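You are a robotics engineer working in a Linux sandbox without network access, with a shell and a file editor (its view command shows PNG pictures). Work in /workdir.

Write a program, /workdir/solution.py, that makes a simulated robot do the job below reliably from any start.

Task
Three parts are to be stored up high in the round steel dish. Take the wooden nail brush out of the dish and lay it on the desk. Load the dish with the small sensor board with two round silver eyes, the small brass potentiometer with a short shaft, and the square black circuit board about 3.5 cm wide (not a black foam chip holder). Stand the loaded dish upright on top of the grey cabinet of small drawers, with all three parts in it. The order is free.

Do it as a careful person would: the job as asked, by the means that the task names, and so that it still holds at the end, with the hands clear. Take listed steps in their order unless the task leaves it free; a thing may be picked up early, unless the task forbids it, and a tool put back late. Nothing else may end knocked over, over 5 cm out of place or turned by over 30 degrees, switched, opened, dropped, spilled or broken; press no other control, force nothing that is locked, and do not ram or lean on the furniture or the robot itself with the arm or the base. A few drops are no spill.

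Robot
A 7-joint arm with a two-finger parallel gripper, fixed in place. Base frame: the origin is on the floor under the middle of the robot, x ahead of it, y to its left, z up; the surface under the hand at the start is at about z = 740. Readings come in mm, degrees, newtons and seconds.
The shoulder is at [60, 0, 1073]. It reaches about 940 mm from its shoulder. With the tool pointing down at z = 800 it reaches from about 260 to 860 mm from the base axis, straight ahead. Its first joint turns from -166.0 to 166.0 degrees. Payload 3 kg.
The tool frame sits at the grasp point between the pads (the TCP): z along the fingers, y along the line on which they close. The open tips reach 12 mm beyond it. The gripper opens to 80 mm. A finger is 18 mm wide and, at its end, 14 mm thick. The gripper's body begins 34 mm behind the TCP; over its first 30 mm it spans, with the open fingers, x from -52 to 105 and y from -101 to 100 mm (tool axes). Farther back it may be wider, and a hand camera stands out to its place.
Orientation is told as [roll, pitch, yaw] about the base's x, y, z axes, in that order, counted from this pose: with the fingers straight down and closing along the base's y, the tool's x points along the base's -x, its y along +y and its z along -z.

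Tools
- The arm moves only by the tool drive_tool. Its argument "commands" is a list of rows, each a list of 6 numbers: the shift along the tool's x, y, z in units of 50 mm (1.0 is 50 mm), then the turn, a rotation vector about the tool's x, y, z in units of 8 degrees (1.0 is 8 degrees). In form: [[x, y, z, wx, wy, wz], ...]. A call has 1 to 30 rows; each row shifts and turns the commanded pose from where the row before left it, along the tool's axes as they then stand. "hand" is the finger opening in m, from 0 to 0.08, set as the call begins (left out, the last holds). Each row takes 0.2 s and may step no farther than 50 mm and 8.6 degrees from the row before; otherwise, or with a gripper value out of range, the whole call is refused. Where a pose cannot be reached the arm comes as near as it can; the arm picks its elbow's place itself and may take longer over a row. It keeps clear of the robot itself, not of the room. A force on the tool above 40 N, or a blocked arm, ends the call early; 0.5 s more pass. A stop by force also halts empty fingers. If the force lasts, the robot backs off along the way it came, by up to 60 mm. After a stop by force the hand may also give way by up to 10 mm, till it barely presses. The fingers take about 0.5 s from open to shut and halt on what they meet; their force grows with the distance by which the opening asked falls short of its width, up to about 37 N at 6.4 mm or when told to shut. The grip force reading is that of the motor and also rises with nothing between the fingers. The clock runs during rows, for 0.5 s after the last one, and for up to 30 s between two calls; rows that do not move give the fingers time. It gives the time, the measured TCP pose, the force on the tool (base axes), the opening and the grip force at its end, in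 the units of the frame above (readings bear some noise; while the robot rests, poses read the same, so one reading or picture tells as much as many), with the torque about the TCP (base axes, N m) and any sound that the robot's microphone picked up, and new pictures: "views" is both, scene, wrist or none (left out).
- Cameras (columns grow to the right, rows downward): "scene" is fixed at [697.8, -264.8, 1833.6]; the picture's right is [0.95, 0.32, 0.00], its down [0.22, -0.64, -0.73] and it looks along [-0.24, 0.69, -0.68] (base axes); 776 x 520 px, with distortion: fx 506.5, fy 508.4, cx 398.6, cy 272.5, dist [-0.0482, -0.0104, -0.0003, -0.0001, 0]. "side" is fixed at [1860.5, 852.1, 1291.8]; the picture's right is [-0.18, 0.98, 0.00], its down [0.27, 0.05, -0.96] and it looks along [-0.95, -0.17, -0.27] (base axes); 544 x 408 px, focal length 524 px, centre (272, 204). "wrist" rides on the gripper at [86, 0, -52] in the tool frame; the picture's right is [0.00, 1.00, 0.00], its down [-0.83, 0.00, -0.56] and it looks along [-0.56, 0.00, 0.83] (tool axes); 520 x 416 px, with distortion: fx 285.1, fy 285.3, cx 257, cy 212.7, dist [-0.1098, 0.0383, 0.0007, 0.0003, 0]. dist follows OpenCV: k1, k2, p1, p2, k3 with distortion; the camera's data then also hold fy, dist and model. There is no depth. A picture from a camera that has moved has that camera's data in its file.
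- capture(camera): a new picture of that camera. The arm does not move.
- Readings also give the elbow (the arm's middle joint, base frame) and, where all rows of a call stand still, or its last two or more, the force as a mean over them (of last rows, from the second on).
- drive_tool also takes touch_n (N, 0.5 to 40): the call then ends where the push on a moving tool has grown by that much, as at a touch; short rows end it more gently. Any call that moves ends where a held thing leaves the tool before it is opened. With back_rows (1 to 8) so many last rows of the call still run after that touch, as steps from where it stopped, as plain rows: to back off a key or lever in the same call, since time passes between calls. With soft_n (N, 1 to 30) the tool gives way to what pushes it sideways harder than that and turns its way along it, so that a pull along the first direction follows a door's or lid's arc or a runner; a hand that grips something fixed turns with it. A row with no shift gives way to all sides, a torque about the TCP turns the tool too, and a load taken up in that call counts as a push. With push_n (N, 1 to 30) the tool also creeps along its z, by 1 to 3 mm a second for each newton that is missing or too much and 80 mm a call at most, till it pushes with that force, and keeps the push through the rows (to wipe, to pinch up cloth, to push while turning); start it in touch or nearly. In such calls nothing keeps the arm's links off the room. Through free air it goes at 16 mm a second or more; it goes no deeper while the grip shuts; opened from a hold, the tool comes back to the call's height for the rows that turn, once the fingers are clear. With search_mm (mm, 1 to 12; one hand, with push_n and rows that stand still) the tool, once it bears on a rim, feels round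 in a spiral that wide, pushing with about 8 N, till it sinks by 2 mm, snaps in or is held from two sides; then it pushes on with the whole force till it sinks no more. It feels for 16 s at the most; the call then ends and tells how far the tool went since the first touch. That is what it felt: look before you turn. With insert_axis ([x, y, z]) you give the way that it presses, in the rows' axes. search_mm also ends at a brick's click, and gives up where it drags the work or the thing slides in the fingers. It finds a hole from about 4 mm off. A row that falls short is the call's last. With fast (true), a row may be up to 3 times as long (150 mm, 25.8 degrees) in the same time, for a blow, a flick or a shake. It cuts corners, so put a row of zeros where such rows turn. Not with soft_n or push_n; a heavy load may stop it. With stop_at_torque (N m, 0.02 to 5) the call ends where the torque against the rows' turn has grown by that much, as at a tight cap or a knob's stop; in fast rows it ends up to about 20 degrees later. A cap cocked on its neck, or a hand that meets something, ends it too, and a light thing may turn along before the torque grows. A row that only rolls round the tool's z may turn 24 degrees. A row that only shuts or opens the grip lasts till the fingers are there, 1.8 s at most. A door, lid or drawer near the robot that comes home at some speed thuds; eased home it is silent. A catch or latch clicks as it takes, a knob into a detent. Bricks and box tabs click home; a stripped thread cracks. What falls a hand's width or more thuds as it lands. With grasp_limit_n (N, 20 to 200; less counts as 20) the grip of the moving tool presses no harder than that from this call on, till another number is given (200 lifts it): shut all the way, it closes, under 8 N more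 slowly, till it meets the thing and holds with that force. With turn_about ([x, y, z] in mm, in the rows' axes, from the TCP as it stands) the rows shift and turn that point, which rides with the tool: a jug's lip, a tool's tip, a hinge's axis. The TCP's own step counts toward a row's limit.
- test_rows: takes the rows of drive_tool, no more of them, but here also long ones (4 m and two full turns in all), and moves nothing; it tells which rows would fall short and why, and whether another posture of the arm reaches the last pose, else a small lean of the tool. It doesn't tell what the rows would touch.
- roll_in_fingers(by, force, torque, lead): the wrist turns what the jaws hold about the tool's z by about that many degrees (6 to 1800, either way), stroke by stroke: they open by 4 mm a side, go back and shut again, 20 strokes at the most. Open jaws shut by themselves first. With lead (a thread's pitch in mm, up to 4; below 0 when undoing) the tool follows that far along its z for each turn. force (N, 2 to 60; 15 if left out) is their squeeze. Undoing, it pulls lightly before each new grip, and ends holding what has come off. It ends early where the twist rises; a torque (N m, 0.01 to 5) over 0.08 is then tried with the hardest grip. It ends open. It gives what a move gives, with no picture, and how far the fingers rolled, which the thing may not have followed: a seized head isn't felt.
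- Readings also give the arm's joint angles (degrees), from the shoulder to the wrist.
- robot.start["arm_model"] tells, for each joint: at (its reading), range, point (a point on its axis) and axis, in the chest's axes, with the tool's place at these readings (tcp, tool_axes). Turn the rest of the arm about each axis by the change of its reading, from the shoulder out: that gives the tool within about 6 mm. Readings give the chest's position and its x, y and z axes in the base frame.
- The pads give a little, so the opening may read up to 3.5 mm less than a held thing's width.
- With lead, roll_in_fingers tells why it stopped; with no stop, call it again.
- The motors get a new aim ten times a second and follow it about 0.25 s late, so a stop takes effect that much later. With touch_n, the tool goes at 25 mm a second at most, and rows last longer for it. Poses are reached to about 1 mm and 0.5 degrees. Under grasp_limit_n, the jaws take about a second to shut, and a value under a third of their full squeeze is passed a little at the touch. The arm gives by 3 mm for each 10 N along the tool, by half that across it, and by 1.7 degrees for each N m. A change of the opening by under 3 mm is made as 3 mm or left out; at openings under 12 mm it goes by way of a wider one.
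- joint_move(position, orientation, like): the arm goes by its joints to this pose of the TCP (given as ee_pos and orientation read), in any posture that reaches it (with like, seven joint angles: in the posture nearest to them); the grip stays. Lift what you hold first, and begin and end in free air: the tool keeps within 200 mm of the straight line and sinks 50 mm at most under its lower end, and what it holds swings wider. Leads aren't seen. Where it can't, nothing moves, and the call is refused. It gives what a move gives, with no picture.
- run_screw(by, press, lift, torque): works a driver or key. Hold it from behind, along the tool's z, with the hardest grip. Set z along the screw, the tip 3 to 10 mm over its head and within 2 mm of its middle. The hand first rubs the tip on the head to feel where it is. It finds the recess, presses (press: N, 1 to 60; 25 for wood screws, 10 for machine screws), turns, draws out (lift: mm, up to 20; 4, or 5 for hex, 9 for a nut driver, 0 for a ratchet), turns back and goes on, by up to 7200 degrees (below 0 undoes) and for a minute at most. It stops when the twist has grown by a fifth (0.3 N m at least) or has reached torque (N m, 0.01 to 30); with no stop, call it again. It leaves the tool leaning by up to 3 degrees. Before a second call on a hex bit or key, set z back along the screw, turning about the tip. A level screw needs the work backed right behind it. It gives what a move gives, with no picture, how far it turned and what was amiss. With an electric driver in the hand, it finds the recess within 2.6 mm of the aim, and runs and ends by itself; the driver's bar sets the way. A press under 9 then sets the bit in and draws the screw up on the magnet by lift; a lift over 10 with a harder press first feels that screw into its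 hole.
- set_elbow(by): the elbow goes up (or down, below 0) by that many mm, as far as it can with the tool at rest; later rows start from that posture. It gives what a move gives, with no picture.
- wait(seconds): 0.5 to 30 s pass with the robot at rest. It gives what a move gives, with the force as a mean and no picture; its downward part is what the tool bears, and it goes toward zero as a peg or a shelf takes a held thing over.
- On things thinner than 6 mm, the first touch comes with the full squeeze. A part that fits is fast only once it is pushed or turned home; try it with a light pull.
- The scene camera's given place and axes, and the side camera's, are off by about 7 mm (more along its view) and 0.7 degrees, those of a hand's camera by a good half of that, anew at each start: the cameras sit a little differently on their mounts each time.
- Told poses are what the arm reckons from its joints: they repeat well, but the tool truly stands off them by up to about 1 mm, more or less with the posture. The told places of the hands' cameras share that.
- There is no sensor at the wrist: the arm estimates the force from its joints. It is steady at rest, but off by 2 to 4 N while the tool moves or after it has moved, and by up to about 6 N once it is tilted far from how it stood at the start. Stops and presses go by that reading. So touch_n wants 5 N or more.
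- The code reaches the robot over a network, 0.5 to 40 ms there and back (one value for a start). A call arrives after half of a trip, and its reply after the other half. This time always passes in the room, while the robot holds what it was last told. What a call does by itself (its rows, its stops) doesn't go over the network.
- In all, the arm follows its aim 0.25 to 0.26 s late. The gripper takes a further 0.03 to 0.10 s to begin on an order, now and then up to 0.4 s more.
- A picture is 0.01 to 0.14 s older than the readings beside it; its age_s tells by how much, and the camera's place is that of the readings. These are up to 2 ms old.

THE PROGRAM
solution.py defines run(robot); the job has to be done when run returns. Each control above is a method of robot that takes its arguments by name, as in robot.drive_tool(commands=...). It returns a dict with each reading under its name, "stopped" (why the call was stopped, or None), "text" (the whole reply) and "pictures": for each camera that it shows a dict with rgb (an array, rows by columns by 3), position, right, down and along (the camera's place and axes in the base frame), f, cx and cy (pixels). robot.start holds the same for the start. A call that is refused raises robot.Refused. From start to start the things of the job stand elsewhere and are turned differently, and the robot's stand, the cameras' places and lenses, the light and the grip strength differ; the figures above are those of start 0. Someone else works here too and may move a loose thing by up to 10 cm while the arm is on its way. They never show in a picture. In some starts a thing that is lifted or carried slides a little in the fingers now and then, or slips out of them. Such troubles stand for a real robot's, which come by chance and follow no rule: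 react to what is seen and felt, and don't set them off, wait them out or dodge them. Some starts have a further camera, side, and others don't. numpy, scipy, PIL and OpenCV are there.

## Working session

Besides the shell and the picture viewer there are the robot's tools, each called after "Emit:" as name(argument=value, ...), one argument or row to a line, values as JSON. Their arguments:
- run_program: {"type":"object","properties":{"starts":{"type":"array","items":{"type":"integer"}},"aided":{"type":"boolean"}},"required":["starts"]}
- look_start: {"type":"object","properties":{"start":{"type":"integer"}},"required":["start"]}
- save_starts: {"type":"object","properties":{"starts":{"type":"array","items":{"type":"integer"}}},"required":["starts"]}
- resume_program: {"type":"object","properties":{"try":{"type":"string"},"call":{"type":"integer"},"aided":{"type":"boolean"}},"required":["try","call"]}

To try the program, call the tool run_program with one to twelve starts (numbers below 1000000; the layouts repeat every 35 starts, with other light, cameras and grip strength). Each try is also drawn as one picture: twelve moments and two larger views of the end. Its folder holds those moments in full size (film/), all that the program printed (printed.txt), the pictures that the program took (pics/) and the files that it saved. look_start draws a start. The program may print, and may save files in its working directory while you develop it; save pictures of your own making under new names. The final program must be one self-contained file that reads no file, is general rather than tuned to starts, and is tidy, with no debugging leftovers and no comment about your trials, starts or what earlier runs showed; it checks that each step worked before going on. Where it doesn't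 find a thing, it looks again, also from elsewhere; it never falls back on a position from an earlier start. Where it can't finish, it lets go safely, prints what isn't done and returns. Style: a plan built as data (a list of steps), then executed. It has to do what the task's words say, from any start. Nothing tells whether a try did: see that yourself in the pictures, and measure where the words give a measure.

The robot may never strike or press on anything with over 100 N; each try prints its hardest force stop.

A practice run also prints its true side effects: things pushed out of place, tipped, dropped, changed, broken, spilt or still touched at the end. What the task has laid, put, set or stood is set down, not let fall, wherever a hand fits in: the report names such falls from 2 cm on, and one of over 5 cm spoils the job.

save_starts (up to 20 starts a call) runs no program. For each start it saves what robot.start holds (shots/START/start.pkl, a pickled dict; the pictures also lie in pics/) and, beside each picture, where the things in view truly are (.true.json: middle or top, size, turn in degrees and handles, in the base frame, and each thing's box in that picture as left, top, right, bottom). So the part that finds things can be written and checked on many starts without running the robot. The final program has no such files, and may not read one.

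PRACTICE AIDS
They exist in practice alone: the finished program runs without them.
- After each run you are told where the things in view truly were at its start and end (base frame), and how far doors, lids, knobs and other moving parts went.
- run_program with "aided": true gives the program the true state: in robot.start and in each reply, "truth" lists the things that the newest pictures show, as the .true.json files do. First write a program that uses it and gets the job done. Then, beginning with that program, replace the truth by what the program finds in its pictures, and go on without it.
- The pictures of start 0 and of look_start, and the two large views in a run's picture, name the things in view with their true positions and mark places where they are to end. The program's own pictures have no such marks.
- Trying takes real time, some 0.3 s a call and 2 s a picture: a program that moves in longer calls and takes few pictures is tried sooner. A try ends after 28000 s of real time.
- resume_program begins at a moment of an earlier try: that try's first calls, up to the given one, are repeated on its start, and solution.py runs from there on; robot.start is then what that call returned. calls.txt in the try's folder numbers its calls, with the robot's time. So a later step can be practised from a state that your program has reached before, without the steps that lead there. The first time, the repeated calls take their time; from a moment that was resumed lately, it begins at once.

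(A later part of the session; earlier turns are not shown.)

```bash
cd /workdir && ls src && sed -n 1,420p solution.py
```

```text
a_head.py
b_arm.py
c_view.py
d_desk.py
e_shapes.py
f_job.py
"""Empty the steel dish, load it with three small parts and stand it on the drawer cabinet.

Lengths are mm, angles degrees. A pose is [x, y, z, roll, pitch, yaw] of the TCP in the base frame.
"""
import copy
import itertools
from collections import Counter, namedtuple
from contextlib import suppress
from dataclasses import dataclass, replace
from functools import reduce

import cv2
import numpy as np
from scipy import fft, ndimage
from scipy.cluster.vq import kmeans2
from scipy.spatial.transform import Rotation

DESK_Z = 740.0
REACH = 900.0
TIP = 12.0
OPEN = 80.0
UP = np.array([0.0, 0.0, 1.0])
TOOL_DOWN = np.diag([-1.0, 1.0, -1.0])
PAD_MIDDLE = np.array([0.0, 6.0, 1.5])
CAMERA_ON_TOOL = np.array([86.0, 0.0, -52.0])


class Trouble(Exception):
    """A step did not work; it may be tried again after a new look."""


# ---------------------------------------------------------------- geometry

def heading(angle):
    """Level unit vector(s) at this angle from the base's x."""
    a = np.radians(angle)
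    return np.stack([np.cos(a), np.sin(a), np.zeros_like(a)], -1)


def turn_z(angle):
    return Rotation.from_euler("z", angle, degrees=True).as_matrix()


def axes_of(pose):
    """The tool's axes, as columns, for one pose or many."""
    return Rotation.from_euler("xyz", np.asarray(pose)[..., 3:], degrees=True).as_matrix() @ TOOL_DOWN


def in_base(pose, points):
    """Points given in the tool's frame, in the base frame, for one pose or many."""
    return np.asarray(points) @ np.swapaxes(axes_of(pose), -1, -2) + np.asarray(pose)[..., None, :3]


def shifted(pose, shift):
    out = np.array(pose, float)
    out[..., :3] += shift
    return out


def combinations(*values):
    """One array for each argument, running through all their combinations."""
    return np.array(list(itertools.product(*values)), float).T


def lattice(xs, ys, zs):
    return combinations(xs, ys, zs).T


def ramp(value, low, high):
    return np.clip((value - low) / (high - low), 0, 1).astype(np.float32)


def blur(image, sigma):
    return cv2.GaussianBlur(image.astype(np.float32), (0, 0), sigma)


def disc(radius):
    return cv2.getStructuringElement(cv2.MORPH_ELLIPSE, (2 * max(1, int(round(radius))) + 1,) * 2)


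class Grid:
    """A square, level raster: columns run along x and rows along y."""

    def __init__(self, centre, half, step):
        self.step = step
        self.size = 2 * int(round(half / step)) + 1
        self.middle = np.array(centre[:2], float)
        self.origin = self.middle - step * (self.size // 2)

    def point(self, row, col):
        return self.origin + self.step * np.stack([col, row], -1)

    def points(self):
        return self.point(*np.indices((self.size, self.size)))

    def distances(self, point):
        return np.linalg.norm(self.points() - point[:2], axis=2)

    def area(self, cells):
        return cells.sum() * self.step ** 2

    def best(self, score):
        return self.point(*np.unravel_index(np.argmax(score), score.shape))

    def cells(self, points):
        """The rows and the columns that the points fall in."""
        cell = np.rint((points[..., :2] - self.origin) / self.step).astype(int).clip(0, self.size - 1)
        return cell[..., 1], cell[..., 0]

    def draw(self, clouds):
        """The share of each cell that the convex hulls of these point clouds cover."""
        fine = np.zeros((4 * self.size, 4 * self.size), np.uint8)
        for cloud in clouds:
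            corners = np.rint(4 * (cloud[:, :2] - self.origin) / self.step + 1.5).astype(np.int32)
            cv2.fillConvexPoly(fine, cv2.convexHull(corners), 255)
        return cv2.resize(fine, (self.size, self.size), interpolation=cv2.INTER_AREA).astype(np.float32) / 255


# ---------------------------------------------------------------- the arm

class Kinematics:
    """Judges poses by the elbow-up posture that reaches them."""

    LIMITS = np.array([[-155, 155], [-90, 90], [-1, 1], [38, 170], [-75, 75], [7, 165], [-195, 105]])
    MARGINS = np.array([20, 15, 0.5, 18, 35, 14, 25])

    def __init__(self, start):
        model, chest = start["arm_model"], np.array(start["chest position"])
        self.at = np.array(model["at"])
        self.pivots = np.array(model["point"]) + chest
        self.axes = np.array(model["axis"]) / np.linalg.norm(model["axis"], axis=1)[:, None]
        self.tcp = np.array(model["tcp"]) + chest
        self.tool = np.array(model["tool_axes"]).T
        self.shoulder = self.pivots[0]

    def bearing(self, point):
        offset = np.asarray(point)[..., :2] - self.shoulder[:2]
        return np.degrees(np.arctan2(offset[..., 1], offset[..., 0]))

    def radius(self, point):
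        return np.linalg.norm(np.asarray(point)[..., :2] - self.shoulder[:2], axis=-1)

    def unwound(self, pose):
        """The pose with its yaw counted the way that the last joint can turn to it."""
        pose = np.array(pose, float)
        middle = self.bearing(pose) + 45
        pose[..., 5] = middle + (pose[..., 5] - middle + 180) % 360 - 180
        return pose

    def between(self, first, last, count):
        """Poses from first to last, on an arc round the shoulder."""
        ends = self.unwound([first, last])
        ends[:, :2] = np.column_stack([self.radius(ends), self.bearing(ends)])
        poses = np.linspace(ends[0], ends[1], count + 1)
        poses[:, :2] = self.shoulder[:2] + poses[:, :1] * heading(poses[:, 1])[:, :2]
        return poses

    def forward(self, joints):
        """The TCP's places, the tool's axes and the Jacobians for many postures."""
        turn, shift = np.tile(np.eye(3), (len(joints), 1, 1)), np.zeros((len(joints), 3))
        pivots, axes = [], []
        for pivot, axis, angle in zip(self.pivots, self.axes, np.radians(joints - self.at).T):
            pivots.append(turn @ pivot + shift)
            axes.append(turn @ axis)
            turn = turn @ Rotation.from_rotvec(angle[:, None] * axis).as_matrix()
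            shift = pivots[-1] - turn @ pivot
        place = turn @ self.tcp + shift
        columns = [np.hstack([np.cross(a, place - p) / 300, a]) for a, p in zip(axes, pivots)]
        return place, turn @ self.tool, np.stack(columns, -1)

    def strain(self, poses, slack=0.0):
        """0 for an easy pose, more near a joint's limit or a straight wrist, infinite out of reach."""
        poses = self.unwound(np.atleast_2d(poses))
        joints = np.tile([0.0, 25, 0, 105, 0, 50, 0], (len(poses), 1))
        joints[:, 0] = self.bearing(poses)
        joints[:, 6] = joints[:, 0] - poses[:, 5]
        wanted = axes_of(poses)
        for _ in range(16):
            place, axes, jacobian = self.forward(joints)
            jacobian[:, :, 2] = 0
            twist = Rotation.from_matrix(wanted @ axes.transpose(0, 2, 1)).as_rotvec()
            error = np.hstack([(poses[:, :3] - place) / 300, twist])
            normal = jacobian @ jacobian.transpose(0, 2, 1) + 1e-3 * np.eye(6)
            step = jacobian.transpose(0, 2, 1) @ np.linalg.solve(normal, error[..., None])
            joints += np.degrees(step[..., 0]).clip(-25, 25)
        room = (np.minimum(joints - self.LIMITS[:, 0], self.LIMITS[:, 1] - joints) + slack) / self.MARGINS
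        reached = (np.abs(error).max(1) < 0.004) & (room.min(1) > 0)
        return np.where(reached, ((1 - room.clip(0, 1)) ** 2).sum(1), np.inf)


class Arm:
    """Moves and grips, each checked against the readings."""

    REST = [0.0] * 6

    def __init__(self, robot):
        self.robot = robot
        self.reply = robot.start
        self.model = Kinematics(robot.start)
        self.holding = False

    @property
    def pose(self):
        return self.model.unwound(self.reply["ee_pos"] + self.reply["orientation"])

    @property
    def width(self):
        return self.reply["width"]

    def drive(self, rows, **options):
        """Run the rows; True if a touch ended them."""
        for first in range(0, len(rows), 30):
            self.reply = self.robot.drive_tool(commands=rows[first:first + 30], **options)
            stopped = self.reply["stopped"] or ""
            if self.holding and ("left the tool" in stopped or self.width < 0.6):
                self.holding = False
                raise Trouble("it slipped out of the fingers")
            if stopped or "out of reach" in self.reply["text"]:
                return bool(stopped)
        return False

    @staticmethod
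    def rows_through(poses):
        back = axes_of(poses).transpose(0, 2, 1)
        shifts = back[:-1] @ np.diff(poses[:, :3], axis=0)[..., None]
        turns = Rotation.from_matrix(back[:-1] @ axes_of(poses[1:])).as_rotvec(degrees=True)
        return np.hstack([shifts[..., 0] / 50, turns / 8]).tolist()

    def rows_to(self, pose, step):
        way = self.model.between(self.pose, pose, 20)
        fastest = 20 * np.linalg.norm(np.diff(way[:, :3], axis=0), axis=1).max()
        count = 1 + int(max(fastest / step, np.abs(way[-1, 3:] - way[0, 3:]).sum() / min(7.5, step / 4)))
        return self.rows_through(self.model.between(self.pose, pose, count))

    def can_follow(self, poses):
        """Ask the robot itself, which also knows of its own body."""
        some = np.unique(np.linspace(0, len(poses) - 1, 31).round().astype(int))
        return "short by" not in self.robot.test_rows(commands=self.rows_through(poses[some]))["text"]

    def move(self, pose, step=40.0):
        """Go through free air to the pose."""
        if self.drive(self.rows_to(pose, step) + [self.REST]):
            raise Trouble("the arm met something on its way")
        if np.linalg.norm(self.pose[:3] - pose[:3]) > 8:
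            raise Trouble("the arm fell short of its aim")

    def feel(self, pose):
        """Creep to the pose, slowest at the end; True if the tool touched something on the way."""
        way = self.model.between(self.pose, pose, 400)
        left = np.linalg.norm(way[:, :3] - pose[:3], axis=1)
        rows_left = np.ceil(np.minimum(left, 20) / 1.1 + np.maximum(left - 20, 0) / 3.5 - 1e-6)
        return self.drive(self.rows_through(way[np.diff(rows_left, prepend=np.inf) < 0]), touch_n=6.5)

    def set_fingers(self, opening):
        self.holding = False
        if all(self.drive([self.REST] * 3, hand=float(np.clip(opening, 0, OPEN)) / 1000) for _ in range(3)):
            raise Trouble("the fingers are blocked")

    def raise_elbow(self):
        """Bring a drifted elbow back up, which keeps the wrist from flipping over."""
        joints = self.reply["joint angles"]
        if abs(joints[2] * np.sin(np.radians(joints[1]))) > 3 or abs(joints[2]) > 45:
            self.reply = self.robot.set_elbow(by=150)



# ---------------------------------------------------------------- pictures

def colour_channels(rgb):
    """Warmth (red over blue), tint (green over the others) and brightness, all as logarithms."""
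    log = np.log(blur(rgb, 0.7) + 8)
    red, green, blue = log.transpose(2, 0, 1)
    return np.dstack([red - blue, green - 0.55 * red - 0.45 * blue, log.mean(2)])


def wood_colour(rgb):
    """The colour channels of the desk: the commonest bright and warm colour in the picture."""
    pixels = colour_channels(rgb).reshape(-1, 3)
    pixels = pixels[np.abs(pixels[:, 1] - 0.035) < 0.06]
    votes, edges = np.histogram(pixels[:, 0], 65, (0.25, 0.9), weights=np.exp(2 * pixels[:, 2]))
    warmth = edges[np.argmax(ndimage.gaussian_filter1d(votes, 4) * np.exp(5 * edges[1:]))]
    pixels = pixels[np.abs(pixels[:, 0] - warmth) < 0.06]
    return np.median(pixels[pixels[:, 2] > np.median(pixels[:, 2])], axis=0)


class View:
    """An undistorted picture with its camera, and what each pixel looks like."""

    BORDER = 20

    def __init__(self, picture, wood):
        axes = np.column_stack([picture[name] for name in ("right", "down", "along")])
        self.axes = Rotation.from_matrix(axes).as_matrix()
        self.place = np.array(picture["position"], float)
        lens = np.array([[picture["f"], 0, picture["cx"]], [0, picture.get("fy", picture["f"]), picture["cy"]],
                         [0, 0, 1.0]])
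        self.lens = lens + [[0, 0, self.BORDER], [0, 0, self.BORDER], [0, 0, 0]]
        rows, cols = picture["rgb"].shape[:2]
        maps = cv2.initUndistortRectifyMap(lens, np.array(picture.get("dist", np.zeros(5)), float), None, self.lens,
                                           (cols + 2 * self.BORDER, rows + 2 * self.BORDER), cv2.CV_32FC1)
        self.rgb = cv2.remap(picture["rgb"], *maps, cv2.INTER_CUBIC, borderMode=cv2.BORDER_REPLICATE)
        self.seen = (cv2.remap(np.ones((rows, cols), np.float32), *maps, cv2.INTER_LINEAR) > 0.99).astype(np.float32)
        self.colour, self.heeded = colour_channels(self.rgb), np.broadcast_to(np.float32(1), self.seen.shape)
        light = self.colour[..., 2]
        self.detail = blur(np.abs(blur(light, 0.6) - blur(light, 1.8)), 1.5)
        self.looks = self.classify(wood)

    def classify(self, wood):
        """Compare each pixel with the wood round about it, which follows shadows and sheen."""
        overall = change = self.colour - wood
        for tolerance in ([0.13, 0.05, 0.8], [0.09, 0.05, 0.5], [0.08, 0.05, 0.4]):
            bare = cv2.erode((np.abs(change) < tolerance).all(2).astype(np.float32), np.ones((7, 7)))
            weighted = np.dstack([self.colour * bare[..., None], bare])
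            coarse = cv2.resize(weighted, None, fx=0.25, fy=0.25, interpolation=cv2.INTER_AREA)
            local = cv2.resize(blur(coarse, 3) + 0.03 * blur(coarse, 12), bare.shape[::-1])
            change = self.colour - (local[..., :3] + 0.001 * wood) / (local[..., 3:] + 0.001)
        warmth, tint, light = change.transpose(2, 0, 1)
        solid = np.maximum.reduce([ramp(-warmth, 0.07, 0.25), ramp(warmth, 0.12, 0.3), ramp(-light, 0.35, 0.85),
                                   ramp(np.abs(tint), 0.05, 0.11)])
        looks = {"solid": solid, "wood": 1 - solid, "lit wood": (1 - solid) * (overall[..., 2] > -0.55),
                 "brass": ramp(warmth, 0.08, 0.3) * ramp(tint, 0.0, 0.07), "rough": ramp(self.detail, 0.012, 0.045),
                 "beech": ramp(overall[..., 0], -0.12, 0.33) * (1 - ramp(np.abs(overall[..., 1]), 0.07, 0.13))}
        return {name: look.astype(np.float16) for name, look in looks.items()}

    def pixels(self, points):
        ray = (points - self.place) @ self.axes @ self.lens.T
        return ray[..., :2] / np.maximum(ray[..., 2:], 1e-3)

    def share_seen(self, points):
        return ndimage.map_coordinates(self.seen, self.pixels(points)[:, ::-1].T, order=0).mean()

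    def hide(self, corners):
        """Leave out what lies behind this convex body."""
        outline = cv2.convexHull(self.pixels(corners).clip(-3000, 3000).astype(np.int32))
        cv2.fillConvexPoly(self.seen, outline, 0)

    def apart_from(self, mask):
        """The same view, in which bodies are matched without heeding these pixels."""
        view = copy.copy(self)
        view.heeded = 1 - mask
        return view

    def cast(self, points, z):
        """Where the points are seen against the level plane at z."""
        ray = points - self.place
        return self.place[:2] + ray[..., :2] * (z - self.place[2]) / ray[..., 2:]

    def warp(self, grid, z):
        """The homography from a grid's cells, at the height z, to the pixels."""
        to_world = np.array([[grid.step, 0, grid.origin[0]], [0, grid.step, grid.origin[1]], [0, 0, z]])
        to_world[:, 2] -= self.place
        return self.lens @ self.axes.T @ to_world

    def flatten(self, image, grid, z):
        """The image as it falls on the level plane at z."""
        return cv2.warpPerspective(np.asarray(image, np.float32), self.warp(grid, z), (grid.size, grid.size),
                                   flags=cv2.INTER_LINEAR | cv2.WARP_INVERSE_MAP)

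    def raise_up(self, cells, grid, z):
        """Cells on the level plane at z, as they show in the picture."""
        return cv2.warpPerspective(cells.astype(np.float32), self.warp(grid, z), self.seen.shape[::-1])

    def edges(self, grid, z):
        """The colour's slope on the level plane at z: its square, and that as a vector with its angle doubled."""
        pixel = np.linalg.norm(self.place - np.r_[grid.middle, z]) / self.lens[0, 0] / grid.step
        flat = blur(self.flatten(blur(self.colour, min(1.0, 0.5 / pixel)), grid, z), max(0.8, 0.7 * pixel))
        dy, dx = np.array(np.gradient(flat, axis=(0, 1))) * max(1, pixel)
        return (dx * dx + dy * dy).sum(2), np.dstack([(dx * dx - dy * dy).sum(2), 2 * (dx * dy).sum(2)])


def first_sight(robot):
    """The views of the start, each with the wood colour that it shows round about the place under the hand."""
    under, views = Grid(robot.start["ee_pos"], 260, 4.0), []
    for name in ("scene", "wrist"):
        view = View(robot.start["pictures"][name], np.zeros(3))
        view.looks = view.classify(wood_colour(view.flatten(view.rgb * view.seen[..., None], under, DESK_Z)))
        views.append(view)
    return views


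def mount_shift(views, pose, opening):
    """How far the hand camera sits from its told place, in its own axes, judged by the two dark finger pads."""
    view, backlit = views[-1], np.max([view.colour[..., 2] for view in views], 0)
    pads = in_base(pose, [PAD_MIDDLE * (1, side, 1) + (0, side * opening / 2, 0) for side in (-1, 1)])
    across = []
    for col, row in np.rint(view.pixels(pads)).astype(int):
        window = backlit[row - 60:row + 61, col - 60:col + 61]
        dark = blur(ramp(np.percentile(window, 70) - window, 0.35, 0.6), 13)[30:-30, 30:-30]
        down, right = ndimage.center_of_mass(np.maximum(dark - 0.93 * dark.max(), 1e-9))
        ray = view.axes @ np.linalg.solve(view.lens, [col - 30 + right, row - 30 + down, 1])
        across.append(np.eye(3) - np.outer(ray, ray) / (ray @ ray))
    place = np.linalg.solve(across[0] + across[1], across[0] @ pads[0] + across[1] @ pads[1])
    return ((place - view.place) @ view.axes).clip(-12, 12)


# ---------------------------------------------------------------- the desk and the room above it

def finger_points(opening, sides=(-1, 1)):
    """Points on the fingers, in the tool's frame."""
    return np.vstack([lattice((-9, 0, 9), side * (opening / 2 + np.linspace(inner, outer, 3)), [z]) for side in sides
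                      for z, inner, outer in ((TIP, 0, 14), (-2, 0, 16), (-16, 4, 27), (-30, 10, 40))])


def hand_points(opening):
    """Points on the underside of the fingers, the gripper's body, its camera and the wrist."""
    return np.vstack([
        finger_points(opening),
        lattice(np.linspace(-27, 27, 4), np.linspace(-94, 94, 13), [-34]),
        lattice((-33, -11, 11, 33), (-101, 101), [-40]),
        lattice((-52, -40), (-22, 0, 22), [-42]),
        lattice((75, 94), (-22, 0, 22), [-46]), lattice([106], (-22, 0, 22), [-55]),
        110 * heading(np.arange(0, 360, 30.0)) - 140 * UP])


class Relief:
    """Heights over the desk, to judge how near a pose comes to things."""

    MARGINS = (3, 8, 16)
    WEIGHTS = (0.3, 0.08, 0.02)
```

```bash
cd /workdir && sed -n 420,860p solution.py
```

```text
    def __init__(self, grid, heights):
        grown = [cv2.dilate(heights.astype(np.float32), disc(margin / grid.step)) for margin in self.MARGINS]
        self.grid, self.tops = grid, [np.where(layer > 0, DESK_Z + layer, -np.inf) for layer in grown]

    def crowding(self, points):
        """A cost for each set of points: 0 if all are well clear, high if any is inside something."""
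        cells = self.grid.cells(points)
        depths = [top[cells] - points[..., 2] for top in self.tops]
        nearness = sum(weight * ramp(depth, -margin, 8).sum(-1)
                       for depth, margin, weight in zip(depths, self.MARGINS, self.WEIGHTS))
        return nearness + 3 * ramp(depths[0], 0, 8).max(-1)


def bare_wood(grid, views, share):
    """The largest stretch of the desk's plane that this share of the views shows as wood."""
    wood = sum(view.flatten(view.looks["lit wood"] * view.seen, grid, DESK_Z) for view in views)
    seen = sum(view.flatten(view.seen, grid, DESK_Z) for view in views)
    labels, count = ndimage.label(ndimage.binary_opening(wood > share * np.maximum(seen, 1), np.ones((9, 9))))
    if not count:
        raise Trouble("the desk is not in sight")
    return labels == 1 + np.argmax(np.bincount(labels.ravel())[1:])


class Desk:
    """The desk's outline, and the space above it that the pictures have shown to be empty."""

    LEVELS = np.r_[np.arange(0, 72, 4), np.arange(80, 330, 20)].astype(float)
    LOW = LEVELS < 72

    def __init__(self, grid, views):
        self.grid = grid
        corners = cv2.boxPoints(cv2.minAreaRect(grid.points()[bare_wood(grid, views, 0.55)].astype(np.float32)))
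        self.top = grid.draw([corners])
        self.middle = grid.draw([0.72 * corners + 0.28 * corners.mean(0)]) > 0.5
        self.core = cv2.erode(self.top, disc(2)) > 0.5
        self.inner = ndimage.distance_transform_edt(self.core) * grid.step > 45
        away, self.nearest = ndimage.distance_transform_edt(~self.core, return_indices=True)
        self.away = away * grid.step
        self.empty = np.zeros((len(self.LEVELS), grid.size, grid.size), bool)
        self.doubtful, self.votes_for_bare = np.zeros_like(self.empty), np.zeros_like(self.top)

    def carve(self, view):
        """All that lies on a line of sight to bare wood is empty; what lies beside the desk is disregarded."""
        over = view.raise_up(self.core, self.grid, DESK_Z)
        view.looks["solid"][:] = over * view.looks["solid"] + 0.35 * (1 - over)
        wood = cv2.erode((view.looks["wood"] > 0.6) * view.seen, np.ones((2, 2)))
        self.votes_for_bare += view.flatten(wood - 0.6 * view.seen, self.grid, DESK_Z + 4)
        layers = np.dstack([wood, over * view.seen])
        for empty, doubtful, level in zip(self.empty, self.doubtful, DESK_Z + self.LEVELS):
            if level < view.place[2] - 40:
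                flat = view.flatten(layers, self.grid, level) > 0.7
                empty |= flat[..., 0]
                doubtful |= flat[..., 1]

    def clear(self, sighting):
        """Take a thing of known shape out of the record of unknown ones."""
        footprint = self.grid.draw([sighting.corners()])
        self.empty[:, cv2.dilate(footprint, disc(2)) > 0.5] = True
        self.votes_for_bare[cv2.dilate(footprint, disc(4)) > 0.5] = 1

    def clutter(self):
        """The heights of unknown things, counting also flat ones that a single picture has missed."""
        return np.maximum(self.heights(), 8 * (self.core & (self.votes_for_bare < 0)))

    def covered(self, view, heights):
        """The pixels in which things of these heights may show, or what lies beside the desk."""
        levels = self.LEVELS[DESK_Z + self.LEVELS < view.place[2] - 40]
        things = reduce(np.maximum, (view.raise_up(heights > level, self.grid, DESK_Z + level) for level in levels))
        return np.maximum(cv2.dilate(things, disc(5)), view.raise_up(self.away > 8, self.grid, DESK_Z))

    def heights(self):
        """How high unknown things may stand or hang over each cell; beyond the edge, as high as at the edge."""
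        tops = np.r_[self.LEVELS, self.LEVELS[-1]].astype(np.float32)
        standing = tops[np.cumprod(~self.empty, 0, dtype=np.uint8).sum(0)]
        hanging = ((self.doubtful & ~self.empty)[self.LOW] * tops[1:][self.LOW, None, None]).max(0)
        return np.maximum(standing, hanging * self.inner)[tuple(self.nearest)] * (self.away < 200)


# ---------------------------------------------------------------- shapes and how they are found

def box(half_x, half_y, low, high):
    return lattice((-half_x, half_x), (-half_y, half_y), (low, high))


def post(radius, low, high, x=0.0, y=0.0):
    """An upright cylinder."""
    ring = radius * heading(np.arange(0, 360, 20.0)) + (x, y, 0)
    return np.vstack([ring + low * UP, ring + high * UP])


def roller(radius, first, last, z):
    """A cylinder that lies along y."""
    return post(radius, first, last, y=z)[:, [0, 2, 1]]


@dataclass
class Sighting:
    """A shape's foot point and turn, and how well it fits the pictures there."""
    shape: "Shape"
    place: np.ndarray
    yaw: float
    score: float

    def corners(self):
        return self.shape.corners @ turn_z(self.yaw).T + self.place


def best_of(sightings):
    return max(sightings, key=lambda sighting: sighting.score, default=None)


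class Shape:
    """Something to be matched against pictures, on level ground at a known height."""

    radius, height, period, guesses = 0.0, 0.0, 360, 1

    def fit(self, views, near, half, step, yaws):
        grid = Grid(near, half + self.radius + 12, step)
        scores = self.scores(views, grid, near[2], yaws)
        scores[:, np.abs(grid.points() - near[:2]).max(2) > half] = -1
        best = np.argmax(scores.max((1, 2)))
        return Sighting(self, np.r_[grid.best(scores[best]), near[2]], yaws[best], float(scores[best].max()))

    def find(self, views, near, half, allowed=lambda points: True):
        """Sightings at allowed places within half of near, the best first."""
        grid = Grid(near, half + self.radius + 12, max(4.0, self.radius / 30))
        promise = self.promise(views, grid, near[2])
        wanted = promise == ndimage.maximum_filter(promise, 7)
        wanted[grid.cells(near)] = True
        wanted &= (np.abs(grid.points() - near[:2]).max(2) <= half) & allowed(grid.points())
        spots = grid.points()[wanted][np.argsort(-promise[wanted])[:self.guesses]]
        doubt = np.clip(self.radius / 2, 14, 24)
        found = [self.fit(views, np.r_[spot, near[2]], doubt, grid.step / 2, self.turns) for spot in spots]
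        return sorted(found, key=lambda sighting: -sighting.score)

    def refine(self, views, rough):
        yaws = rough.yaw + np.linspace(-0.7, 0.7, 11) * self.period / len(self.turns)
        return self.fit(views, rough.place, 5, 0.5 + self.radius / 150, yaws)

    def identify(self, views, rough):
        """The exact fit, with all doubts about a rough one settled."""
        return self.refine(views, rough)

    def search(self, views, near, half, least_score):
        """Exact fits within half of near that are good enough."""
        found = [self.identify(views, rough) for rough in self.find(views, near, half)[:2]]
        return [fit for fit in found if fit.score >= least_score]


class Body(Shape):
    """Convex pieces, matched by their silhouettes; each layer is (weight, look, pieces)."""

    def __init__(self, period, *layers):
        self.period, self.turns, self.guesses = period, np.arange(0, period, 12.0), 8
        self.layers = layers
        self.corners = np.vstack([piece for _, _, pieces in layers for piece in pieces])
        self.radius, self.height = np.hypot(*self.corners[:, :2].T).max(), self.corners[:, 2].max()

    def promise(self, views, grid, ground):
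        """High where a blob of the right size and look lies."""
        level, size = ground + self.height / 2, self.radius / grid.step
        total, count = 0.0, 0.2
        for view in views:
            look = view.heeded * sum(weight * view.looks[name] for weight, name, _ in self.layers)
            look, seen = view.flatten(look, grid, level), view.flatten(view.seen, grid, level)
            seen *= grid.distances(view.place) < 1.2 * (view.place[2] - level)
            total += seen * (blur(look, 0.4 * size) - 1.3 * blur(look, 1.1 * size))
            count += seen
        return total / count

    @staticmethod
    def mean_over(patch, look):
        """The mean look over the heeded cells of the patch, wherever it is laid; lower where few are heeded."""
        size, margin = [fft.next_fast_len(len(look) + len(patch), real=True)] * 2, len(patch) // 2
        spectrum = fft.rfft2(look, size, (0, 1)) * fft.rfft2(patch[::-1, ::-1] / patch.sum(), size)[..., None]
        means = fft.irfft2(spectrum, size, (0, 1))[margin:margin + len(look), margin:margin + len(look)]
        return means[..., 0] / np.maximum(means[..., 1], 0.7)

    def scores(self, views, grid, ground, yaws):
        """In the nearest view: the look inside the silhouette less that in a band round it."""
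        level, centre = ground + self.height / 2, np.r_[grid.middle, ground]
        views = [view for view in views if view.share_seen(centre + post(0.8 * self.radius, 0, self.height)) > 0.9]
        scores = np.zeros((len(yaws), grid.size, grid.size), np.float32)
        if not views:
            return scores
        view = min(views, key=lambda view: np.linalg.norm(view.place - centre))
        patch = Grid(centre, self.radius + 0.6 * self.height + 6, grid.step)
        for weight, name, pieces in self.layers:
            look = view.flatten(np.dstack([view.looks[name] * view.heeded, view.heeded]), grid, level)
            for score, yaw in zip(scores, yaws):
                inside = patch.draw([view.cast(piece @ turn_z(yaw).T + centre, level) for piece in pieces])
                round_it = cv2.dilate(inside, disc(4.5 / grid.step)) - inside
                score += weight * (self.mean_over(inside, look) - self.mean_over(round_it, look))
        return scores


class Board(Body):
    """The nearly square circuit board: wider than a foam chip holder, and not bare round a single chip."""

    FOAM = Body(180, (1, "solid", [box(13, 17, 0, 8)]))

    def identify(self, views, rough):
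        """Its rows of components run along its x; they tell its turn better than its sides do."""
        turned = [replace(rough, yaw=rough.yaw + quarter) for quarter in (0, 90)]
        grid = Grid(rough.place, 12, 0.7)
        strength, direction = views[-1].edges(grid, rough.place[2] + 6)
        grain = (direction / (strength[..., None] + 0.1 ** 2)).mean((0, 1))
        best = max((self.refine(views, guess) for guess in turned),
                   key=lambda fit: fit.score - 0.5 * grain @ heading(2 * fit.yaw)[:2])
        foam = best_of(self.FOAM.refine(views, guess) for guess in turned)
        is_board = best.score > foam.score - 0.02 and self.speck_spread(views[-1], best.place) > 4.6
        return best if is_board else replace(best, score=0.0)

    @staticmethod
    def speck_spread(view, place):
        """How far the bright specks on it spread, in the direction where that is least."""
        grid = Grid(place, 24, 0.5)
        light = blur(view.flatten(view.colour[..., 2], grid, place[2] + 6), 0.8)
        specks = ramp(cv2.morphologyEx(light, cv2.MORPH_TOPHAT, disc(5)), 0.08, 0.2)
        on_it = grid.distances(place) < 15
        return np.sqrt(np.linalg.eigvalsh(np.cov(grid.points()[on_it].T, aweights=specks[on_it] + 1e-4))[0])


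class Outline(Shape):
    """A level, closed line at a height, matched by the edges along it and, if it is plain, by their lack within."""

    def __init__(self, period, height, corners, plain):
        self.period, self.turns, self.guesses = period, np.arange(0, period, 4.0), 4
        self.height, self.corners, self.plain = height, corners, plain
        self.radius = np.hypot(*corners[:, :2].T).max()
        sides = np.roll(corners, -1, 0) - corners
        self.points = np.vstack([corner + np.arange(0, 1, 1 / np.linalg.norm(side))[:, None] * side
                                 for corner, side in zip(corners, sides)])

    def promise(self, views, grid, ground):
        return self.scores(views, grid, ground, self.turns).max(0)

    def scores(self, views, grid, ground, yaws):
        level, total, count = ground + self.height, 0.0, 0.1
        for view in views:
            strength, direction = view.edges(grid, level)
            busy = np.maximum(strength / (strength + 0.05 ** 2), view.flatten(view.looks["wood"], grid, level))
            seen = cv2.erode(view.flatten(view.seen, grid, level), np.ones((5, 5)))[..., None]
            total += seen * np.dstack([direction / (strength[..., None] + 0.02 ** 2), busy])
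            count += seen
        along_x, along_diagonal, busy = cv2.split(((total + (0, 0, 0.03)) / count).astype(np.float32))
        patch, scores = Grid((0, 0), self.radius + 4, grid.step), []
        for yaw in yaws:
            points = self.points @ turn_z(yaw).T
            dx, dy, _ = (np.roll(points, -1, 0) - points).T
            line = np.zeros((patch.size, patch.size, 3), np.float32)
            np.add.at(line, patch.cells(points), -heading(2 * np.degrees(np.arctan2(dy, dx))) / len(points))
            within = patch.draw([0.85 * points])
            scores.append(cv2.filter2D(along_x, -1, line[..., 0]) + cv2.filter2D(along_diagonal, -1, line[..., 1])
                          - (cv2.filter2D(busy, -1, within / within.sum()) if self.plain else 0))
        return np.array(scores)


# ---------------------------------------------------------------- the things of the job

@dataclass(frozen=True)
class Thing:
    """How a thing is told and taken.

    It has to fit its shape with least_score, or after a fall one of the fallen shapes with fallen_score.
    It is best seen from slant off the vertical: steel glares when it is seen from straight above.
    The fingers close along its y if they can. They open by play more than it is wide, and by pins more on each side
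    where they close along its x. Their tips go to tip_height over its foot, or to leeway above that, and must end
    between the two widths. If it swings down in them, it reaches to hang below the TCP. Lying flat, it covers area.
    """
    name: str
    shape: Shape
    least_score: float
    fallen: tuple = ()
    fallen_score: float = 0.0
    slant: float = 0.0
    play: float = 16.0
    pins: float = 0.0
    thin: bool = False
    tip_height: float = 0.0
    leeway: float = 5.0
    widths: tuple = ()
    hang: float = 0.0
    area: float = 0.0


RIM_RADIUS, RIM_HEIGHT, FLOOR_RADIUS, FLOOR_HEIGHT, WALL_LEAN = 74.0, 42.0, 58.0, 14.0, 20.0
RIM_GRIP = (RIM_RADIUS - 3.7, RIM_HEIGHT - 7.5)
BRUSH_WOOD = np.vstack([post(10, 0, 12, x, y) for x in (-37, 37) for y in (-8, 8)])
BRUSH_ON_BACK = Body(180, (0.15, "beech", [BRUSH_WOOD]), (0.75, "rough", [box(38, 12, 19, 34)]))
BRUSH_ON_SIDES = [Body(180, (0.9, "beech", [box(45, 9, 6, 35) - (0, 8 * side, 0)]),
                       (0.3, "rough", [box(39, 7, 8, 32) + (0, 10 * side, 0)])) for side in (-1, 1)]
SENSOR_PIECES = [box(10, 22.5, 0, 3), post(8, 0, 14, y=-13.3), post(8, 0, 14, y=13.3)]
BOARD_PIECES = [box(16, 17, 0, 2), box(12, 9, 0, 8)]
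POT_PIECES = [roller(8.3, -10.5, -2.5, 8.3), roller(3.3, -2.5, 10.5, 8)]

CABINET = Thing("cabinet", Outline(180, 300, box(200, 80, 0, 0)[[0, 2, 6, 4]], plain=True), 0.42)
DISH = Thing("dish", Outline(1, RIM_HEIGHT, RIM_RADIUS * heading(np.arange(0, 360, 6.0)), plain=False), 0.55,
             slant=28, play=26, widths=(1, 8))
BRUSH = Thing("nail brush", Body(180, (1, "beech", [BRUSH_WOOD + 22 * UP])), 0.21, (BRUSH_ON_BACK, *BRUSH_ON_SIDES),
              0.34, play=22, tip_height=12, leeway=12, widths=(24, 44), hang=90)
SENSOR = Thing("sensor board", Body(180, (1, "solid", SENSOR_PIECES)), 0.66,
               (Body(180, (0.46, "solid", SENSOR_PIECES)),), 0.23, pins=7, tip_height=1.5, widths=(10, 48), area=900)
BOARD = Thing("black board", Board(180, (1, "solid", BOARD_PIECES)), 0.68,
              (Body(180, (0.4, "solid", BOARD_PIECES)),), 0.22, thin=True, tip_height=-5, leeway=10, widths=(14, 37),
              area=1050)
POT = Thing("potentiometer", Body(360, (0.6, "solid", POT_PIECES), (0.4, "brass", POT_PIECES[:1])), 0.48,
            (Body(360, (0.46, "solid", POT_PIECES)),), 0.28, pins=9, tip_height=2, widths=(6, 26), area=220)
PARTS = (SENSOR, BOARD, POT)


# ---------------------------------------------------------------- looking and moving about

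class Workplace:
    """What is known of the desk and the things on it, and the way round them."""

    ABOVE_ALL = DESK_Z + 370
    BOWL = Grid((0, 0), 100, 2.0)

    def __init__(self, robot):
        self.robot, self.arm = robot, Arm(robot)
        self.model = self.arm.model
        self.grid = Grid(self.model.shoulder, REACH + 140, 4.0)
        self.wood = self.mount = self.desk = None
        self.overview, self.recent = [], []
        self.known, self.clutter_before = {}, {}
        self.cover = np.zeros((self.BOWL.size, self.BOWL.size), bool)
        self.carried, self.load_points = None, np.zeros((0, 3))

    def with_known(self, heights, *left_out):
        """These heights over the desk, with the known things added."""
        for thing, sighting in self.known.items():
            if thing not in left_out:
                top = sighting.place[2] + thing.shape.height - DESK_Z
                heights = np.maximum(heights, top * (self.grid.draw([sighting.corners()]) > 0.3))
        return heights

    def reliefs(self, without=None):
        """The desk with all that stands on it, and the dish with what lies in it."""
        if not self.desk:
            return []
        heights = self.with_known(self.desk.heights(), without, DISH)
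        if DISH not in self.known:
            return [Relief(self.grid, heights)]
        place, radius = self.known[DISH].place, self.BOWL.distances(self.BOWL.middle)
        wall = (radius > FLOOR_RADIUS) & (radius < RIM_RADIUS + 2) & (without is not DISH)
        bowl = np.maximum(self.cover * (FLOOR_HEIGHT + 15), wall * RIM_HEIGHT * ramp(radius, 44, RIM_RADIUS - 4))
        bowl += (bowl > 0) * (place[2] - DESK_Z)
        return [Relief(self.grid, heights), Relief(Grid(place, 100, self.BOWL.step), bowl)]

    def crowding(self, poses, opening, reliefs):
        """A cost for each pose, for how near the hand and its load come to things; in batches, to spare memory."""
        shut, parting = hand_points(0), hand_points(1) - hand_points(0)
        costs, openings = np.zeros(len(poses)), np.broadcast_to(opening, len(poses))
        for batch in np.array_split(np.arange(len(poses)), 1 + len(poses) // 150):
            points = in_base(poses[batch], shut + np.multiply.outer(openings[batch], parting))
            if self.arm.holding:
                points = np.hstack([points, in_base(poses[batch], self.load_points)])
            costs[batch] = sum(relief.crowding(points) for relief in reliefs)
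        return costs

    def routes(self, goal):
        """Ways to the goal: straight, or over the top at some height, there also drawn in to an easy radius."""
        ends = np.array([self.arm.pose, goal])
        yield [goal]
        radius = self.model.radius(ends)[:, None]
        for rise, (least, most) in itertools.product((0, 30, 80, 180, 300), ((0, 2000), (420, 720), (480, 600))):
            over = ends.copy()
            over[:, 2] = min(ends[:, 2].max() + rise, max(ends[:, 2].max(), self.ABOVE_ALL + 20))
            over[:, :2] += (ends[:, :2] - self.model.shoulder[:2]) * (radius.clip(least, most) / radius - 1)
            yield [*over, goal]

    def route_to(self, goal, reliefs):
        """The clearest and shortest way that the arm can follow, or None."""
        best, least, hang = None, np.inf, self.carried.hang if self.arm.holding else 0
        for route in self.routes(goal):
            legs = zip([self.arm.pose] + route, route)
            poses = np.vstack([self.model.between(a, b, 2 + int(np.abs(b - a).max() / 15)) for a, b in legs])
            length = np.linalg.norm(np.diff(poses[:, :3], axis=0), axis=1).sum()
            cost = length / 100 + self.crowding(shifted(poses, -10 * UP), self.arm.width, reliefs).sum()
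            cost += sum(relief.crowding(poses[:, None, :3] + box(12, 12, -hang, 0)).sum() for relief in reliefs[:1])
            if cost < least:
                strains = self.model.strain(poses, slack=4)
                cost += strains[np.argmax(np.isfinite(strains)):].max()
                if cost < least and self.arm.can_follow(poses):
                    best, least = route, cost
        return best

    def go_to_best(self, poses, costs):
        """Travel to the cheapest of the poses that there is a way to, and give its index."""
        reliefs = self.reliefs()
        for index in np.argsort(costs)[:8]:
            route = np.isfinite(costs[index]) and self.route_to(self.model.unwound(poses[index]), reliefs)
            if route:
                for pose in route:
                    self.arm.move(pose, step=22 if self.arm.holding else 42)
                    self.arm.raise_elbow()
                return index
        raise Trouble("the arm has no way there")

    def go_to_view(self, target, distance, lowest=DESK_Z, turn=None, slant=0, strict=0.1):
        """Have the hand camera look at the target, about so far off the vertical, and not from where it just was."""
        turns, pitch, aim, scale = combinations(range(-90, 181, 18), range(-30, 31, 6), (22, 34), (0.8, 1, 1.25))
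        poses = np.zeros((len(turns), 6))
        poses[:, 4], poses[:, 5] = pitch, self.model.bearing(target) + turns
        axes, aim = axes_of(poses), np.radians(aim)
        ray = axes[..., 2] * np.cos(aim)[:, None] - axes[..., 0] * np.sin(aim)[:, None]
        camera = target - distance * scale[:, None] * ray
        poses[:, :3] = camera - axes @ CAMERA_ON_TOOL
        costs = self.model.strain(poses) + np.where(poses[:, 2] < lowest, np.inf, 4 * np.abs(scale - 1))
        costs += strict * np.abs(np.degrees(np.arccos(-ray[:, 2].clip(-1, 1))) - slant)
        costs += np.abs(poses[:, 5] - self.arm.pose[5]) / 100 if turn is None else np.abs(turns - turn) / 30
        costs += self.crowding(shifted(poses, -25 * UP), OPEN, self.reliefs())
        for view in self.recent[-2:]:
            costs += 3 * (1 - ramp(np.linalg.norm(camera - view.place, axis=1), 0, 0.3 * distance))
        self.go_to_best(poses, costs)

    def picture(self):
        return self.robot.capture(camera="wrist")["pictures"]["wrist"], self.arm.pose, self.arm.width

    def view_from(self, picture, pose, opening):
        view = View(picture, self.wood)
        view.place = view.place + view.axes @ self.mount
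        for side in (-1, 1):
            view.hide(in_base(pose, finger_points(opening, [side]) * (1.4, 1, 1)))
        if self.arm.holding:
            view.hide(in_base(pose, 1.15 * self.load_points))
        return view

    def look(self):
        self.recent = self.recent[-1:] + [self.view_from(*self.picture())]
        self.desk.carve(self.recent[-1])
        return self.recent[-1:]

    def desk_within_reach(self):
        """Points on the desk, from the robot's right to its left."""
        spots = self.grid.points()[self.desk.core if self.desk else bare_wood(self.grid, first_sight(self.robot), 0.3)]
        spots = spots[(self.model.radius(spots) < REACH) & (np.abs(self.model.bearing(spots)) < 125)]
        return spots[np.argsort(self.model.bearing(spots))]
```

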